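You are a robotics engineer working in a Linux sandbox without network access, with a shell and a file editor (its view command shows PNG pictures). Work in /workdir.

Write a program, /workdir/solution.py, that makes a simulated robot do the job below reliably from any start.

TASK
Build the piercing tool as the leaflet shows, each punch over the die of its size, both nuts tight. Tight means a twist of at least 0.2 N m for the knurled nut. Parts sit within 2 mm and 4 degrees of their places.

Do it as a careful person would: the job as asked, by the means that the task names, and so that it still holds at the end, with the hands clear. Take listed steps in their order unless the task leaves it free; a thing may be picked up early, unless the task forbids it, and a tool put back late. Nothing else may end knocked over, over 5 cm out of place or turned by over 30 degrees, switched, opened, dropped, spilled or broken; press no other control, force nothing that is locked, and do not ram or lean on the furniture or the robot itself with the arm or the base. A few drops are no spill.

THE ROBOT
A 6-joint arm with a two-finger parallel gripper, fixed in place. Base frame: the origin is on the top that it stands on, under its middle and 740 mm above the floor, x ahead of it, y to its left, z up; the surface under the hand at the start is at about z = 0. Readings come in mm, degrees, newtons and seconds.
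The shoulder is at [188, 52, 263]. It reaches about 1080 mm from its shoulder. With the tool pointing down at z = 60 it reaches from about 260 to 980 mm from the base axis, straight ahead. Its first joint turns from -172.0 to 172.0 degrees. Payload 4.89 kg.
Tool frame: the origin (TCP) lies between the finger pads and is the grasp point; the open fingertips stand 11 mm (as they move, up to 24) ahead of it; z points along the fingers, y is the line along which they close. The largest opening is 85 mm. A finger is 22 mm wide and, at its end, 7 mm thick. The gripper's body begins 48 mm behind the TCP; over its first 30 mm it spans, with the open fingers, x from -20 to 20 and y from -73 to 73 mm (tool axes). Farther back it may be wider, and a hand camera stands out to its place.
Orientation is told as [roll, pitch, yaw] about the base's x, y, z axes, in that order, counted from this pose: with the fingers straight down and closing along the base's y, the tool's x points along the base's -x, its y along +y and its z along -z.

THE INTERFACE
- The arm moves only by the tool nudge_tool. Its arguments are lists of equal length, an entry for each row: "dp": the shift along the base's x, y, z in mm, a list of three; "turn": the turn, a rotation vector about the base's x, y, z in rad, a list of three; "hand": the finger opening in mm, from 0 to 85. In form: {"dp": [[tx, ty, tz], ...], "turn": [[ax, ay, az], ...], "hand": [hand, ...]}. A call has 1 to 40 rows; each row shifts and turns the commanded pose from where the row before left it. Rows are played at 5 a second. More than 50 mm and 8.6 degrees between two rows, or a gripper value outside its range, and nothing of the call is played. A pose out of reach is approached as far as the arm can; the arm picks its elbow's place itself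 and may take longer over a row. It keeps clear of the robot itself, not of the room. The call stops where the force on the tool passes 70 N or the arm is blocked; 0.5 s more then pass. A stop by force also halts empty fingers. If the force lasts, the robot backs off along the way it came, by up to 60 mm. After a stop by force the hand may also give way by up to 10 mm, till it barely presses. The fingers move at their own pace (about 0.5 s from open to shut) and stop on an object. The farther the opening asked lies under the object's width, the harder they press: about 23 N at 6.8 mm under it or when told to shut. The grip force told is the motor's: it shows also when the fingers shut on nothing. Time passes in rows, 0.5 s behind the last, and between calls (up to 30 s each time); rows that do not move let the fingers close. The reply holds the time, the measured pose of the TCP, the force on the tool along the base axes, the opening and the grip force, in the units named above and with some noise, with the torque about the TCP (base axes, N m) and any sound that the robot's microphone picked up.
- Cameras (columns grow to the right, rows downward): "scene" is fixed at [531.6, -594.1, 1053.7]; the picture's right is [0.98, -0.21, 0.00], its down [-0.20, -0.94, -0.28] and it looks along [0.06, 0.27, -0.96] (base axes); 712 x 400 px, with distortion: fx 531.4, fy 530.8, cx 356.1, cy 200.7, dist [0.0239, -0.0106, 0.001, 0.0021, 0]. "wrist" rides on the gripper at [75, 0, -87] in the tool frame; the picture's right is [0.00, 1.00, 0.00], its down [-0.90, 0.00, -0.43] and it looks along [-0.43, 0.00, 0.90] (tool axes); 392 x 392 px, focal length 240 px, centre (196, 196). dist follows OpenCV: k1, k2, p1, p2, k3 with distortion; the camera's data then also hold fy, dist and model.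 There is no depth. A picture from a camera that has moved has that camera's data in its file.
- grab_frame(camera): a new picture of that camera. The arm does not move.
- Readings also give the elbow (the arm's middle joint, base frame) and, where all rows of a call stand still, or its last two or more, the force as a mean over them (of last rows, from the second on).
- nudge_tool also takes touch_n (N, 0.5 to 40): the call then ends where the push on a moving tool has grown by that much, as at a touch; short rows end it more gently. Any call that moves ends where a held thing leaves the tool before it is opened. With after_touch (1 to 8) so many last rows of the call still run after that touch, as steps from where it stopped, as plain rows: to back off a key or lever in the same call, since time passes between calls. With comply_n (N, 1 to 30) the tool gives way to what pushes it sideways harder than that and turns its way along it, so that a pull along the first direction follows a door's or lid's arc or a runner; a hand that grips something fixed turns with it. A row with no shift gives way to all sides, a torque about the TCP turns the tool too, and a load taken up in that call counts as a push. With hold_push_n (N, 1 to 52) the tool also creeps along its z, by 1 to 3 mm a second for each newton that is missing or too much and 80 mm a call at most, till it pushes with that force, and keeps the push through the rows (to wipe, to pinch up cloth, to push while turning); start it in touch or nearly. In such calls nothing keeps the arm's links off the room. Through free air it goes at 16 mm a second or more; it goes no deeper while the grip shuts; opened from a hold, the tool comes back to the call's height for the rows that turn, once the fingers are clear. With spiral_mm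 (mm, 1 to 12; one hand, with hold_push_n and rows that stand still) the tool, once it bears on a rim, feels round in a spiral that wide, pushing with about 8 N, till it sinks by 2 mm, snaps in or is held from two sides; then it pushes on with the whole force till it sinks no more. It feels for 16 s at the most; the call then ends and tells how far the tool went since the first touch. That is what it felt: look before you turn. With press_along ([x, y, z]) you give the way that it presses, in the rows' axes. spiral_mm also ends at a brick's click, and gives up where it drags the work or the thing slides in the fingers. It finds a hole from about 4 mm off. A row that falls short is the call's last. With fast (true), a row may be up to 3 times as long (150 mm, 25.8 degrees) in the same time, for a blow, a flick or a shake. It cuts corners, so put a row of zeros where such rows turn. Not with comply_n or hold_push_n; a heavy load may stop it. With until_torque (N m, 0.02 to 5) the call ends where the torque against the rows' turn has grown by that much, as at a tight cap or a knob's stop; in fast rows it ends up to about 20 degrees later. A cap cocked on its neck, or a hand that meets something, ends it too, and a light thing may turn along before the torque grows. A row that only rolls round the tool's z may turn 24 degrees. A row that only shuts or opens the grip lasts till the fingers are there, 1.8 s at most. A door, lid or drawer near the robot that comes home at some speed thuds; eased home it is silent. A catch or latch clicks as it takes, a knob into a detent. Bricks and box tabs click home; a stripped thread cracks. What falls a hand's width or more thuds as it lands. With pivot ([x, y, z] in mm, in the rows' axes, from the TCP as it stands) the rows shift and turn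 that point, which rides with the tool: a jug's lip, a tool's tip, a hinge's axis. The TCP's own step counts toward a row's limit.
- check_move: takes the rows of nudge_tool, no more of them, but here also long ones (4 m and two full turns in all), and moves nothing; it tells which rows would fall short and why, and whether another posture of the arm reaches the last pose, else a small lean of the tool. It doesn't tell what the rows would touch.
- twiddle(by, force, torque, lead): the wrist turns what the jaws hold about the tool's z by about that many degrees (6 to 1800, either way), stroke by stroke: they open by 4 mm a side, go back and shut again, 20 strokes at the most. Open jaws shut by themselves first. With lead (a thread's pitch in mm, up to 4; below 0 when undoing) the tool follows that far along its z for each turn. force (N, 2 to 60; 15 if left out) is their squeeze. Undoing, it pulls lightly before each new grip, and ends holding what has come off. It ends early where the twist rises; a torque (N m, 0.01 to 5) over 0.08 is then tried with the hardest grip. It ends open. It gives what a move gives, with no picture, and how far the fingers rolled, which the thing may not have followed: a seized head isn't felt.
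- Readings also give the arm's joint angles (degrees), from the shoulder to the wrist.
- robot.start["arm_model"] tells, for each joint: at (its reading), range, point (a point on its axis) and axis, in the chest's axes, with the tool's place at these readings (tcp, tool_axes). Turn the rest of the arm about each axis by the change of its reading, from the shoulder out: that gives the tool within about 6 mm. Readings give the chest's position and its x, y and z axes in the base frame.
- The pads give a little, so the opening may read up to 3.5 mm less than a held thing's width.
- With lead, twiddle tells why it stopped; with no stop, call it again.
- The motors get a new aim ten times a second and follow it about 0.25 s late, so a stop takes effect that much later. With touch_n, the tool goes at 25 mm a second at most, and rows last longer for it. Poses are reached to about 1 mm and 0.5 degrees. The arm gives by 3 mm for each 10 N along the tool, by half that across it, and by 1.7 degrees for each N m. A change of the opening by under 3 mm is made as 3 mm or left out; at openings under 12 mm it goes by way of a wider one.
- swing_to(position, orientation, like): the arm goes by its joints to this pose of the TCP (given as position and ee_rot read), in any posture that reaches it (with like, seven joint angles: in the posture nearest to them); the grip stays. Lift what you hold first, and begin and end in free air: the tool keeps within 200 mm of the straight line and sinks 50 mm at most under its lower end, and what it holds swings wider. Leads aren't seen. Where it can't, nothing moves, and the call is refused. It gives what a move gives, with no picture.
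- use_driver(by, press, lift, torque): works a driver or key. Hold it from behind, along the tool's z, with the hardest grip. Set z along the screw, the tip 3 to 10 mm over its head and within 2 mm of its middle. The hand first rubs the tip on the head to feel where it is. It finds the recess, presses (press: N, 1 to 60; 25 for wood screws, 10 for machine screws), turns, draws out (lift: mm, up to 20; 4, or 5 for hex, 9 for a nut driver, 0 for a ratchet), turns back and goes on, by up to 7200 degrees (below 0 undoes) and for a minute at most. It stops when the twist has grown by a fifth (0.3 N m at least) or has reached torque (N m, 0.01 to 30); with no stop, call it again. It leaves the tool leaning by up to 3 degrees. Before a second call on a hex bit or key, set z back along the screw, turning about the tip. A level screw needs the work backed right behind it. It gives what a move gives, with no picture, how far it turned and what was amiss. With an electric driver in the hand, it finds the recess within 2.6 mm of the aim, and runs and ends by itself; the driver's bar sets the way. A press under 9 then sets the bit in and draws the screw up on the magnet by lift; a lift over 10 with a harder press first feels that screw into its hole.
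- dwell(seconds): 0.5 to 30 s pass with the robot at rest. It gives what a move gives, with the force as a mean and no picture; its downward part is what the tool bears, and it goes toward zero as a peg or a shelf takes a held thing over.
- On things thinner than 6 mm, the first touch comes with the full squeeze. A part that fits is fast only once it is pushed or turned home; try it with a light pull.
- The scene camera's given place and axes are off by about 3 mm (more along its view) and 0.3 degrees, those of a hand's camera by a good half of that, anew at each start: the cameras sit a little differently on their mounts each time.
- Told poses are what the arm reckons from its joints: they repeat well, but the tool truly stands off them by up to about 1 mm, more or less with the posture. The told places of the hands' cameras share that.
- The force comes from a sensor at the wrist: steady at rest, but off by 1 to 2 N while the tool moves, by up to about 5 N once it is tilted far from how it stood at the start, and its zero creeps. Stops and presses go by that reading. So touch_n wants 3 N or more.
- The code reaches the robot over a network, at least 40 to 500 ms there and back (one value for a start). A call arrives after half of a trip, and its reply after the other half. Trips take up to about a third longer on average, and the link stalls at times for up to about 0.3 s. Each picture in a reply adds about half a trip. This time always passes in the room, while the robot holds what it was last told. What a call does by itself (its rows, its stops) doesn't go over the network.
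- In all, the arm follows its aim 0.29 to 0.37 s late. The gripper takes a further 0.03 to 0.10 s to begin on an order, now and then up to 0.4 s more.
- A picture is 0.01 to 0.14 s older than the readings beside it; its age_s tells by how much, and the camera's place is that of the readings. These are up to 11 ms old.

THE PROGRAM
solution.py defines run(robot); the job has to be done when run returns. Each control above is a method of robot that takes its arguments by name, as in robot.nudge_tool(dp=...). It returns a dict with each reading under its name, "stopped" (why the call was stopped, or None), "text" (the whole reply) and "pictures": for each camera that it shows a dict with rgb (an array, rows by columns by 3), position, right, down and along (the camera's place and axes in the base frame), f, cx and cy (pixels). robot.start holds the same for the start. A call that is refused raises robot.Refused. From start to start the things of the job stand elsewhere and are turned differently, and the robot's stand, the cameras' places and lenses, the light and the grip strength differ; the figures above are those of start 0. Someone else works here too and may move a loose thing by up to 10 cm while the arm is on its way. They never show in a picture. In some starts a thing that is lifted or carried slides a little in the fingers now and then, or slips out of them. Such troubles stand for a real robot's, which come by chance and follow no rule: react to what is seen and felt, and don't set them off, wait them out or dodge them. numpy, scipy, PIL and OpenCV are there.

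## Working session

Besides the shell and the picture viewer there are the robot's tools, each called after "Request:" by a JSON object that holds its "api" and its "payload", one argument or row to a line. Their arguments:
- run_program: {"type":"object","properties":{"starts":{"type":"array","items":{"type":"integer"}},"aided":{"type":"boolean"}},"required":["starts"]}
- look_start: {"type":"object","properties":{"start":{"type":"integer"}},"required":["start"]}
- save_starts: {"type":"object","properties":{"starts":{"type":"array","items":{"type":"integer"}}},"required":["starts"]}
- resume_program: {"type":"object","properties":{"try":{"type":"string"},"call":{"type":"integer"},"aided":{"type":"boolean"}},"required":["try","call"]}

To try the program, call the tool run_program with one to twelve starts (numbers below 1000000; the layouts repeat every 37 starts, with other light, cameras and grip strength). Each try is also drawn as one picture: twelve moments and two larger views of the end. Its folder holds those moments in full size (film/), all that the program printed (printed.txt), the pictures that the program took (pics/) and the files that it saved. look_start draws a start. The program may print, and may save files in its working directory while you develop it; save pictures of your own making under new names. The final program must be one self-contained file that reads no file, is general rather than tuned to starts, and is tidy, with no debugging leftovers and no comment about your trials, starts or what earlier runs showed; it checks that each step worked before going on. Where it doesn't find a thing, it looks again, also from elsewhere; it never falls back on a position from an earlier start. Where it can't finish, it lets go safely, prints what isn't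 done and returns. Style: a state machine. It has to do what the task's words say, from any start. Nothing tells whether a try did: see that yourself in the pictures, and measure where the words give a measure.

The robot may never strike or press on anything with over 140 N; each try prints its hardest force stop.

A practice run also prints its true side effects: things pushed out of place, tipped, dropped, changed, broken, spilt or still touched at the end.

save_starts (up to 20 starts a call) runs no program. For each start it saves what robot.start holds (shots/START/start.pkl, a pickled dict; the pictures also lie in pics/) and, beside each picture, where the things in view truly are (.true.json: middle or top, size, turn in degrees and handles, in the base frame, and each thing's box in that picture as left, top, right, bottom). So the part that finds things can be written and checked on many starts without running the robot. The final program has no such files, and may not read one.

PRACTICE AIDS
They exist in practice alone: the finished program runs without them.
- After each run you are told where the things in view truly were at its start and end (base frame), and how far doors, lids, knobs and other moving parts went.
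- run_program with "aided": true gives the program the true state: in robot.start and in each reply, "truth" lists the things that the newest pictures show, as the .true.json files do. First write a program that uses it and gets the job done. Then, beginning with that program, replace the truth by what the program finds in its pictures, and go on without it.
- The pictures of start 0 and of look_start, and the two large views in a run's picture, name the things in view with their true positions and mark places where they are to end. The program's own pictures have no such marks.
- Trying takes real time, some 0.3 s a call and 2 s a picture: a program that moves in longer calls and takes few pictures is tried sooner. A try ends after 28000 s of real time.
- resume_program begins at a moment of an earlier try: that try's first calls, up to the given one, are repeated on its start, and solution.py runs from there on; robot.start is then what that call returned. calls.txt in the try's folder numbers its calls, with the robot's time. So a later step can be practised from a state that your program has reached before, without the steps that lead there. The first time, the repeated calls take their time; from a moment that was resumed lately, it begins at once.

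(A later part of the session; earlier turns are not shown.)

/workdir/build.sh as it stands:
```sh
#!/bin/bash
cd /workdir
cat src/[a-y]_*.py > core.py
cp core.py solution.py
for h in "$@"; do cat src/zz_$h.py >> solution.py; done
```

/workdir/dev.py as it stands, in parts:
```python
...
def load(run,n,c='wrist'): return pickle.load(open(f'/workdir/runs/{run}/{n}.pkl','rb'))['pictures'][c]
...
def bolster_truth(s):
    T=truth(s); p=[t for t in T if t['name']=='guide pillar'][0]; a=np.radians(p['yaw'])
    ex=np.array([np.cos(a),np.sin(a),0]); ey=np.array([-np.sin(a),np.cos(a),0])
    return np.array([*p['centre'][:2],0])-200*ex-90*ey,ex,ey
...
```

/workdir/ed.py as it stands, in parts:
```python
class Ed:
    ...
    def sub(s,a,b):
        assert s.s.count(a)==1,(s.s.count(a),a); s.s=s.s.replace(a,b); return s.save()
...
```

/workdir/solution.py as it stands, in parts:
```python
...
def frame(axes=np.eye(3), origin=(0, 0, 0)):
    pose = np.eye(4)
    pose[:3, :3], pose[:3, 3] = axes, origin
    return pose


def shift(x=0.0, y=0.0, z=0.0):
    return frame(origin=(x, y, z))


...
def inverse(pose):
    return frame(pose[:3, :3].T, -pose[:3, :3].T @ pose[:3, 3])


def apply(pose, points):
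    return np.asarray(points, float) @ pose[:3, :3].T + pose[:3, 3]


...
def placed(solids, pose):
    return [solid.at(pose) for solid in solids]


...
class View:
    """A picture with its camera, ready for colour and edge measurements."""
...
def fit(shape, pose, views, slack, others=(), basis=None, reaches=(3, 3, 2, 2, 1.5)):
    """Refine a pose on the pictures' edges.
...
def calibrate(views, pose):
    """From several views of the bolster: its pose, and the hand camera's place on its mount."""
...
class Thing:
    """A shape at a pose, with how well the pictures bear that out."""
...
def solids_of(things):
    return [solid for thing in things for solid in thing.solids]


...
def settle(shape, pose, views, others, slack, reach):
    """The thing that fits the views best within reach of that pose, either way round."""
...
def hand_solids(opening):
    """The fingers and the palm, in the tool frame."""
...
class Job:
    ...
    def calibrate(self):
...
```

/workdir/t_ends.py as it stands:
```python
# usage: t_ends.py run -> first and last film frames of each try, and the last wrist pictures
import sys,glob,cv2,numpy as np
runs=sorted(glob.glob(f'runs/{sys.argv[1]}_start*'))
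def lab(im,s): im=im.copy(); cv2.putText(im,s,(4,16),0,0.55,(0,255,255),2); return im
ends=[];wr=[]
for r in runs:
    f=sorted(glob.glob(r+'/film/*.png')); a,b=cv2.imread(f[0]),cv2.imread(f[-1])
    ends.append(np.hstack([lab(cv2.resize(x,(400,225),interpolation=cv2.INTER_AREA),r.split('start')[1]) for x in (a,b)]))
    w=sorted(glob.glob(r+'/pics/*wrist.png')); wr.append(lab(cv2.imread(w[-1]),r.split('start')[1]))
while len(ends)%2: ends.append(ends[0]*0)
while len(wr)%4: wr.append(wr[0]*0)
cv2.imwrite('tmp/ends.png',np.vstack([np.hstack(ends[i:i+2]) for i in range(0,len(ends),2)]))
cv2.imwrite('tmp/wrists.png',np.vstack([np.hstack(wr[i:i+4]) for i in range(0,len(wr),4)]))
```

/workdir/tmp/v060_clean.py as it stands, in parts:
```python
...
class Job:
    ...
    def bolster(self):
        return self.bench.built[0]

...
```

View /workdir/tmp/m2.png

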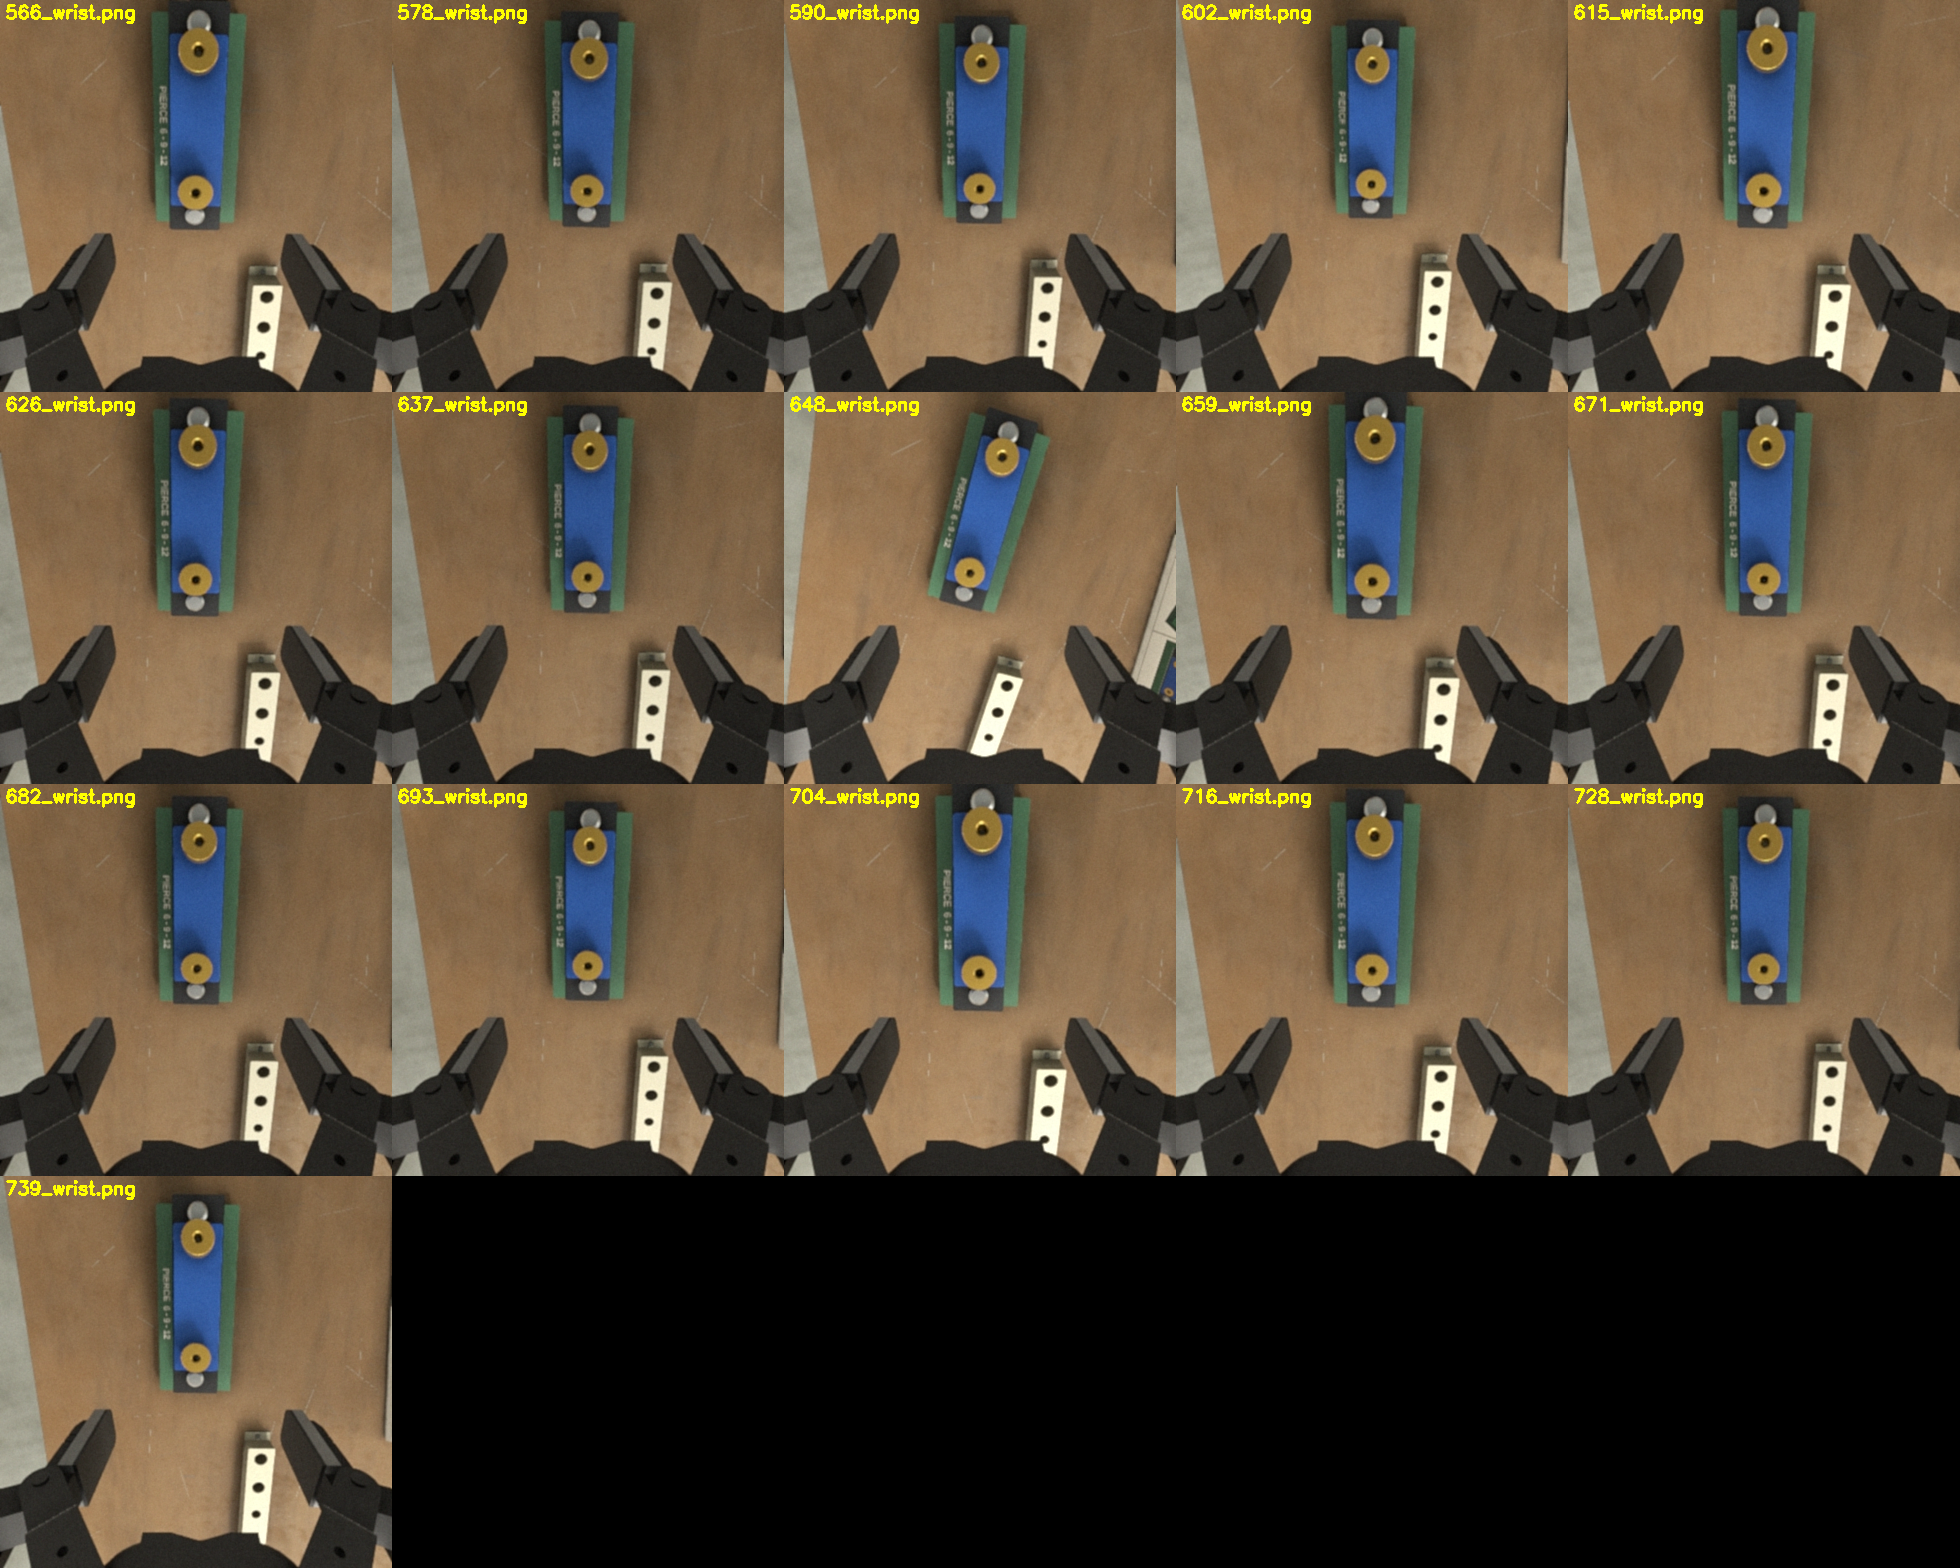

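```bash
cd /workdir && grep -n "refit_host\|host.pose\|bolster.pose =\|built\[0\]\|def host" solution.py; sed -n '/    def host/,/^$/p;/    def screw/,/^$/p;/    def check/,/^$/p' solution.py; sed -n '/^def located/,/^$/p;/^def settle/,/^$/p' solution.py; grep -n "^SEATED\|^SEATS" -A1 solution.py
cat > t_sq3.py <<'E'
# replays the squaring fit from priors a little off
from dev import *; import core as C, sys
np.set_printoptions(precision=2,suppress=True,linewidth=200)
r=sys.argv[1]
def view(f):
    p=json.load(open(f)); p['rgb']=cv2.imread(f[:-4]+'png')[...,::-1]
    cam=C.frame(np.array([p['right'],p['down'],p['along']],float).T,p['position']); return p,cam@C.inverse(C.CAMERA)
F=sorted(glob.glob(f'{r}/pics/*wrist.json')); s=int(r.split('start')[1]); o,ex,ey=bolster_truth(s%37); B0=C.frame(np.c_[ex,ey,C.UP],o)
def dist(f): p,_=view(f); return np.linalg.norm(np.array(p['position'])-C.apply(B0,(0,0,11)))
cal=[f for f in F[:12] if dist(f)<290][:5]
V=[C.View(view(f)[0],C.placed(C.hand_solids(85),view(f)[1])) for f in cal]
B,mount=C.calibrate(V,C.settle(C.BOLSTER,B0,V,(),C.LEVEL,6).pose)
for n in sys.argv[2:]:
    p,tool=view(f'{r}/pics/{n}_wrist.json'); v=C.View(p,C.placed(C.hand_solids(85),tool),mount)
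    for dx in (-1,0,1,2,3,4):
      out=[]
      for dp in (-1,0,1):
        built=[C.Thing(q.shape,B@C.shift(q.x+dp*(q.z>60),0,q.z if q.shape is not C.NUT else C.NUT_HOME)) for q in C.SEATS]
        out.append((C.inverse(B)@C.fit(C.BOLSTER,B@C.shift(dx),[v],C.LEVEL,C.solids_of(built)))[:2,3])
      print(n,dx,*out)
E
timeout 100 ./py t_sq3.py runs/060_start207 469 481
```

```text
879:        return self.built[0].solids[0].distance(thing.middle * (1, 1, 0) + UP) < 5
909:        bolster, shape = self.built[0], self.sought
1568:        return self.bench.built[0]
1579:    def host(self):
1584:        x, y, _ = apply(self.host.pose, (self.seat.x, 0, self.host.shape.height))
1585:        return frame(self.host.pose[:3, :3], (x, y, self.bolster.pose[2, 3] + self.seat.z))
1606:    def refit_host(self, view, others=()):
1611:            self.host.pose = seen.pose
1927:        self.refit_host(view, self.carried.solids)
1961:                self.refit_host(view, seen.solids)
    def host(self):
        return next(thing for thing in self.bench.built if thing.shape is self.seat.host)

    def check(self):
        """See that the part sits in its seat; if it doesn't, it has to be found again."""
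        bench, shape = self.bench, self.seat.shape
        for distance in (None, 240):
            view = self.look_at(self.place[:3, 3], distance) if distance else self.arm.look()
            seen = view and self.sitting(self.place, view)
            if seen:
                self.refit_host(view, seen.solids)
                bench.built.append(Thing(shape, frame(self.seat_pose[:3, :3], seen.pose[:3, 3]), seen.score))
                self.felt_home = False
                return self.begin(self.run_down) if shape is NUT else self.next_part
        self.resume, self.felt_home = self.search, False
        raise Setback(f"the {shape.name} is not in its seat")

    def screw(self, nut, degrees, torque):
        """Turn a nut on its stud by up to so much; tell the twist that it came up against, if any."""
        arm, bench = self.arm, self.bench
        arm.hand = NUT.width + WIDE
        tools = nut.pose @ NUT.twins @ grip_frame(NUT.width, NUT.holds[0])
        costs = drawbacks(tools, arm.hand, bench.solids(), arm.roll)
        tools = np.roll(tools[np.argsort(costs)[:np.isfinite(costs).sum()]], -3 * self.setbacks, 0)
        index = self.hover_over(tools, nut.ceiling + 15)
        view, others = arm.look(), bench.solids(nut)
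        seen = located(Thing(NUT, slide(NUT, nut.pose, view, 6, others)[1]), [view], ON_STUD, others)
        if seen.score < SITS:
            raise Setback("the nut is not to be seen on its stud")
        arm.go(straight(arm.pose, moved(tools[index], seen.middle - nut.middle)), touch_n=6)
        turned, twist, play = 0.0, 0.0, max(seen.pose[2, 3] - self.bolster.pose[2, 3] - NUT_HOME, 0)
        while degrees - turned > 20 and not twist:
            rolled, twist = arm.twiddle(min(degrees - turned, 1800), THREAD_PITCH, torque)
            turned += max(rolled, 20)
            nut.pose = moved(seen.pose, -min(turned / 360 * THREAD_PITCH, play) * UP)
        self.lift(DRAW)
        return twist

def located(thing, views, slack, others):
    """The thing as the views show it, close to its pose."""
    pose = fit(thing.shape, thing.pose, views, slack, others)
    return borne_out(judged(thing.shape, pose, views, others), views, others)

def settle(shape, pose, views, others, slack, reach):
    """The thing that fits the views best within reach of that pose, either way round."""
    views = showing(views, shape, pose, others)
    if not views:
        return Thing(shape, pose)
    ways = spun(pose, (0, 180) if isinstance(shape, Plate) else (0,))
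    ways = [slide(shape, way, views[0], reach, others)[1] for way in ways]
    if isinstance(shape, Turned):
        basis = shift(*Thing(shape, ways[0]).middle)
        ways = [fit(shape, ways[0], views, slack, others, basis, (2.5, 2, 1.5))]
    else:
        ways = [fit(shape, way, views, slack, others, reaches=(5, 4, 3, 2, 1.5)) for way in ways]
    return borne_out(best(judged(shape, way, views, others) for way in ways), views, others)

340:SEATS = [
341-    *(Seat(PILLAR, x, 4, 22) for x in PILLAR_X),
--
723:SEATED = (1.0, 1.0, 0.1, 0.05, 0.05, 0.4)
724-ON_STUD = (0.4, 0.4, 1.0, 0.05, 0.05, 0.4)
469 -1 [0.3  0.04] [0.3  0.04] [0.3  0.04]
469 0 [0.3  0.04] [0.3  0.04] [0.3  0.04]
469 1 [0.3  0.04] [0.3  0.04] [0.3  0.04]
469 2 [0.3  0.04] [0.3  0.04] [0.3  0.04]
469 3 [0.3  0.04] [0.3  0.04] [0.3  0.04]
469 4 [0.31 0.04] [0.31 0.04] [0.31 0.04]
481 -1 [0.22 0.1 ] [0.22 0.1 ] [0.22 0.1 ]
481 0 [0.22 0.1 ] [0.22 0.1 ] [0.22 0.1 ]
481 1 [0.22 0.1 ] [0.22 0.1 ] [0.22 0.1 ]
481 2 [0.22 0.1 ] [0.22 0.1 ] [0.22 0.1 ]
481 3 [0.22 0.1 ] [0.22 0.1 ] [0.22 0.1 ]
481 4 [0.23 0.1 ] [0.23 0.1 ] [0.23 0.1 ]
```

```bash
cd /workdir && sed -n 325,356p solution.py; sed -i 's/for dx in (-1,0,1,2,3,4)/for dx in (4.5,5,6,7,8,10)/' t_sq3.py; timeout 100 ./py t_sq3.py runs/060_start207 469 481 494; sed -n '/^def edge_equations/,/^def /p' solution.py; sed -n '/    def solids(self, \*/,/^$/p' solution.py; ./py - <<'E'
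import json,glob,numpy as np
np.set_printoptions(precision=1,suppress=True)
import sys
for s,b in ((197,(330,-550)),(199,(550,-280)),(200,(550,-330)),(202,(550,-330)),(203,(450,-330)),(204,(550,-330)),(206,(550,-330)),(208,(550,-330)),(209,(550,-230)),(210,(550,-330))):
  print(s,end=': ')
  for f in sorted(glob.glob(f'runs/060_start{s}/pics/*wrist.json'))[-5:]:
    p=json.load(open(f)); d=np.array(p['position'])-(*b,75)
    if np.abs(d[:2]).max()<25: print(f[-14:-11],d,end=' ')
  print()
E
```

```text
TURNED = [PILLAR, SPRING, NUT, *BUSHES, *PUNCHES]


@dataclass
class Seat:
    """A part's place over the bolster: its foot enters at the mouth and ends at z."""

    shape: object
    x: float
    z: float
    mouth: float
    host: object = BOLSTER


PLATE_Z = 70.7
SEATS = [
    *(Seat(PILLAR, x, 4, 22) for x in PILLAR_X),
    *(Seat(bush, x, 14, 22) for bush, x in zip(BUSHES, STATION_X)),
    Seat(DIE_PLATE, 0, 22, 91),
    Seat(STRIPPER, 0, 31, 91),
    *(Seat(SPRING, x, 41, 91) for x in PILLAR_X),
    Seat(PUNCH_PLATE, 0, PLATE_Z, 91),
    *(Seat(punch, x, 35.7, 78.7, PUNCH_PLATE) for punch, x in zip(PUNCHES, STATION_X)),
    Seat(BACKING, 0, 88.7, 109, PUNCH_PLATE),
    *(Seat(NUT, x, 104.8, 109, PUNCH_PLATE) for x in STUD_X),
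]


# ---------------------------------------------------------------- pictures

DARK_FLANK = 0.8    # a steel rod that lies on the bench looks so much thinner on either side

469 4.5 [5.68 0.03] [5.68 0.03] [5.68 0.03]
469 5 [5.73 0.03] [5.73 0.03] [5.73 0.03]
469 6 [6.06 0.03] [6.06 0.03] [6.06 0.03]
469 7 [7.11 0.03] [7.11 0.03] [7.11 0.03]
469 8 [7.48 0.02] [7.48 0.02] [7.48 0.02]
469 10 [10.22  0.02] [10.82  0.02] [10.82  0.02]
481 4.5 [6.34 0.08] [6.34 0.08] [6.34 0.08]
481 5 [7.05 0.08] [7.05 0.08] [7.05 0.08]
481 6 [9.21 0.08] [8.24 0.08] [8.24 0.08]
481 7 [9.31 0.08] [8.63 0.08] [8.63 0.08]
481 8 [9.32 0.08] [8.77 0.08] [8.77 0.08]
481 10 [9.33 0.08] [9.33 0.08] [8.96 0.08]
494 4.5 [0.24 0.05] [0.24 0.05] [0.24 0.05]
494 5 [7.8  0.03] [7.78 0.03] [7.44 0.02]
494 6 [7.8  0.02] [7.8  0.03] [7.48 0.03]
494 7 [7.8  0.02] [7.8  0.02] [7.53 0.03]
494 8 [7.8  0.02] [7.8  0.02] [7.71 0.03]
494 10 [7.81 0.02] [7.81 0.02] [7.77 0.02]
def edge_equations(shape, pose, view, reach, basis, others=()):
    """Weighted linear equations for a small twist of the pose in the basis frame."""
    points, tangents, _ = outline(shape, pose, view, others)
    if len(points) < 4:
        return np.zeros((0, 6)), np.zeros(0)
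    uv, normal = normals(view, pose, points, tangents)
    offset, sure = nearest_edges(view, uv, normal, reach)
    local = apply(inverse(basis) @ pose, points)
    motions = [np.tile(axis, (len(local), 1)) for axis in np.eye(3)]
    motions += [np.cross(axis, local) for axis in np.eye(3)]
    slopes = np.array([((view.project(apply(basis, local + 1e-4 * m)) - uv) * normal).sum(1) / 1e-4
                       for m in motions]).T
    weight = np.sqrt(sure / (1 + (offset / (0.35 * reach)) ** 2))
    return slopes * weight[:, None], offset * weight


def agreement(shape, pose, view, others=()):
    def solids(self, *without):
        return solids_of(thing for thing in self.things if thing not in without)

197: 445 [  2.9   1.2 210.2] 457 [ -0.9   1.2 220. ] 
199: 416 [  1.    0.4 211.6] 427 [  0.7   1.3 220. ] 
200: 423 [  0.1   0.9 210.6] 434 [ -0.2   1.4 220.9] 447 [ -0.2   0.9 230.6] 458 [  0.    0.2 240.8] 469 [ -0.4  -0.1 211.3] 
202: 413 [  0.3   0.7 209.8] 424 [ -0.2   1.2 220.8] 
203: 425 [  2.6   0.3 210.7] 436 [  0.6  -0.1 220.3] 
204: 422 [ -0.2   0.4 210.1] 433 [  0.1   0.2 220.7] 
206: 459 [ -0.1   1.  209.4] 471 [  0.4   1.  220.6] 
208: 475 [  1.5  -1.3 210.2] 486 [ -0.2   0.7 220.5] 
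209: 459 [  0.3   0.1 210.2] 470 [ -1.4   0.5 220. ] 
210: 457 [  1.3  -1.4 210. ] 468 [  1.1   0.  220.8] 
```

```bash
cd /workdir && grep -n "calibrate" src/f_job.py; sed -n '/    def calibrate/,/^$/p' src/f_job.py; sed -n '/^class Job/,/    def run(self)/p' src/f_job.py
```

```text
232:        return self.calibrate
234:    def calibrate(self):
242:        self.bolster.pose, self.arm.mount = calibrate(self.views, guess.pose)
    def calibrate(self):
        rolls = np.linspace(140, -140, 5) * np.sign(self.arm.roll)
        views = [self.look_at(self.bolster.middle, distance, 100, roll)
                 for distance, roll in zip((230, 280, 230, 280, 230), rolls)]
        self.views = [view for view in views if view]
        if len(self.views) < 3:
            raise Setback("there are too few views of the bolster")
        guess = settle(BOLSTER, self.bolster.pose, self.views, (), LEVEL, 6)
        self.bolster.pose, self.arm.mount = calibrate(self.views, guess.pose)
        if judged(BOLSTER, self.bolster.pose, self.views, ()).score < 0.55:
            raise Setback("the views of the bolster do not agree")
        return self.begin(self.survey)

class Job:
    """The state machine: each state is a method that returns the next state."""

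    def __init__(self, robot):
        self.arm, self.bench = Arm(robot), Bench()
        self.resume, self.setbacks = self.find_bolster, 0
        self.views = []                 # the pictures of the first look round
        self.leaflet_home = None        # where the leaflet stood, if it has been slid aside
        self.part = self.grip = None    # the loose part that is being fetched, and how
        self.tried = []                 # the tool poses at which it was tried before
        self.last_seen = {}             # where to look first for a part of each shape
        self.spots = []                 # what is left of the search that is going on
        self.held = None                # the part in the hand, in the tool's frame
        self.place = None               # the pose in which it is to be put down
        self.misses = 0                 # how often it failed to go there since it was picked
        self.felt_home = False          # whether it was felt to reach its seat before it was let go
        self.slack_nuts = []            # the nuts that are still to be tightened, the next one last
        self.allowance = 0.0            # how far to the side the hand has to go to leave the upper plates in line

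    def run(self):
```

```bash
cd /workdir && ./py - <<'E'
from ed import Ed
e=Ed('f_job')
e.sub("""        self.leaflet_home = None        # where""","""        self.datum = None               # the bolster's pose as it was measured while it stood bare
        self.leaflet_home = None        # where""")
e.sub("""        self.bolster.pose, self.arm.mount = calibrate(self.views, guess.pose)
""","""        self.datum, self.arm.mount = calibrate(self.views, guess.pose)
        self.bolster.pose = self.datum
""")
e.sub("""        for thing in (self.bolster, plate, backing):
""","""        self.bolster.pose = self.datum
        for thing in (self.bolster, plate, backing):
""")
E
cat ed.py; ./build.sh; diff tmp/v060_clean.py solution.py; awk 'length>120' solution.py | wc -l; ./py -c "import solution; print('ok')"; grep -n "pose\[.*\] *[-+]\?= " solution.py
```

```text
class Ed:
    def __init__(s,f): s.f='/workdir/src/'+f+'.py'; s.s=open(s.f).read()
    def sub(s,a,b):
        assert s.s.count(a)==1,(s.s.count(a),a); s.s=s.s.replace(a,b); return s.save()
    def between(s,a,b,new):
        i=s.s.index(a); j=s.s.index(b,i); s.s=s.s[:i]+new+s.s[j:]; return s.save()
    def save(s): open(s.f,'w').write(s.s); return s
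1533a1534
>         self.datum = None               # the bolster's pose as it was measured while it stood bare
1749c1750,1751
<         self.bolster.pose, self.arm.mount = calibrate(self.views, guess.pose)
---
>         self.datum, self.arm.mount = calibrate(self.views, guess.pose)
>         self.bolster.pose = self.datum
2013a2016
>         self.bolster.pose = self.datum
0
ok
34:    pose[:3, :3], pose[:3, 3] = axes, origin
```

```bash
cd /workdir && (timeout 100 ./py t_hidden.py 060 | tail -3 & timeout 100 ./py t_ends.py 060 | tail -3; wait)
```

```text
(no output)
```

View /workdir/tmp/m1.png

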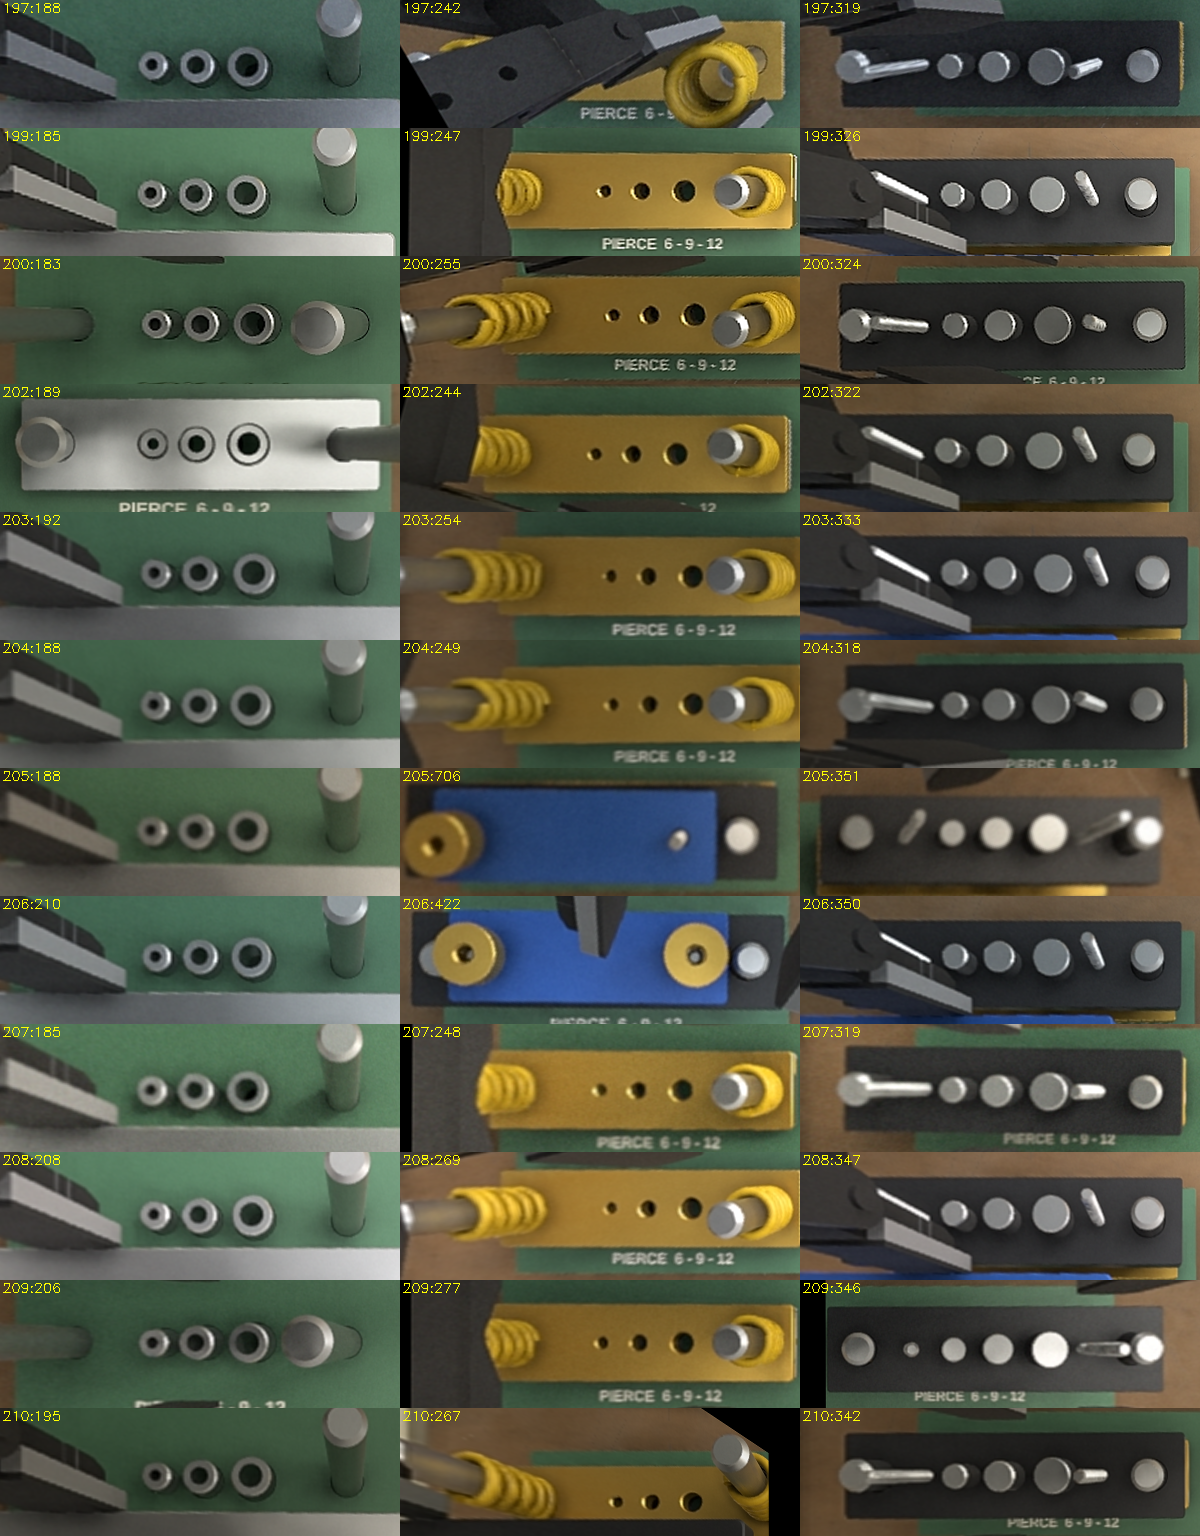

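```bash
cd /workdir && cp solution.py tmp/v061_clean.py; rm -rf tmp/src_v061; cp -r src tmp/src_v061; md5sum solution.py; cat t_hidden.py | head -30; df -h /workdir | tail -1
```

```text
7c7924a2345760950e02409275bc4d00  solution.py
# usage: t_hidden.py run -> for each try, the pictures that show bushes, springs and punches just before they are covered
from dev import *; import core as C, sys, re
def views(r):
    for j in sorted(glob.glob(r+'/pics/*wrist.json')):
        p=json.load(open(j)); p['rgb']=cv2.imread(j[:-4]+'png')[...,::-1]
        if 'position' not in p: print(p.keys()); raise SystemExit
        yield os.path.basename(j)[:3],C.View(p)
ims=[]
for r in sorted(glob.glob(f'runs/{sys.argv[1]}_start*')):
    s=int(r.split('start')[1]); o,ex,ey=bolster_truth(s%37) if s%37 in STARTS else (None,)*3
    B=C.frame(np.c_[ex,ey,C.UP],o); V=list(views(r))
    for shapes,z in ((C.BUSHES,31),([C.SPRING],71),(C.PUNCHES,88)):
        seats=[q for q in C.SEATS if q.shape in shapes]; c=C.apply(B,(0,0,z))
        def sc(v):
            if not (np.abs(v.project(c)/v.size-0.5)<0.4).all() or v.scale(c)<0.9: return -1
            return min(C.slide(q.shape,B@C.shift(q.x,0,q.z),v,3,C.placed(C.BOLSTER.solids,B)+([] if z<80 else C.placed(C.PUNCH_PLATE.solids,B@C.shift(z=C.PLATE_Z))))[0] for q in seats)
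        n,v=max(V,key=lambda nv:sc(nv[1]))
        xs,ys=np.meshgrid(np.arange(-100,100,0.5),np.arange(32,-32,-0.5)); P=C.apply(B,np.stack([xs,ys,xs*0+z],-1))
        uv=v.project(P).astype(np.float32); im=cv2.remap(v.rgb[...,::-1].astype(np.uint8),uv[...,0],uv[...,1],cv2.INTER_CUBIC)
        cv2.putText(im,f'{s}:{n}',(2,12),0,0.45,(0,255,255),1); ims.append(im)
sheet(ims,3,'tmp/m1.png')
/dev/vda        252G   14G   68G  17% /
```

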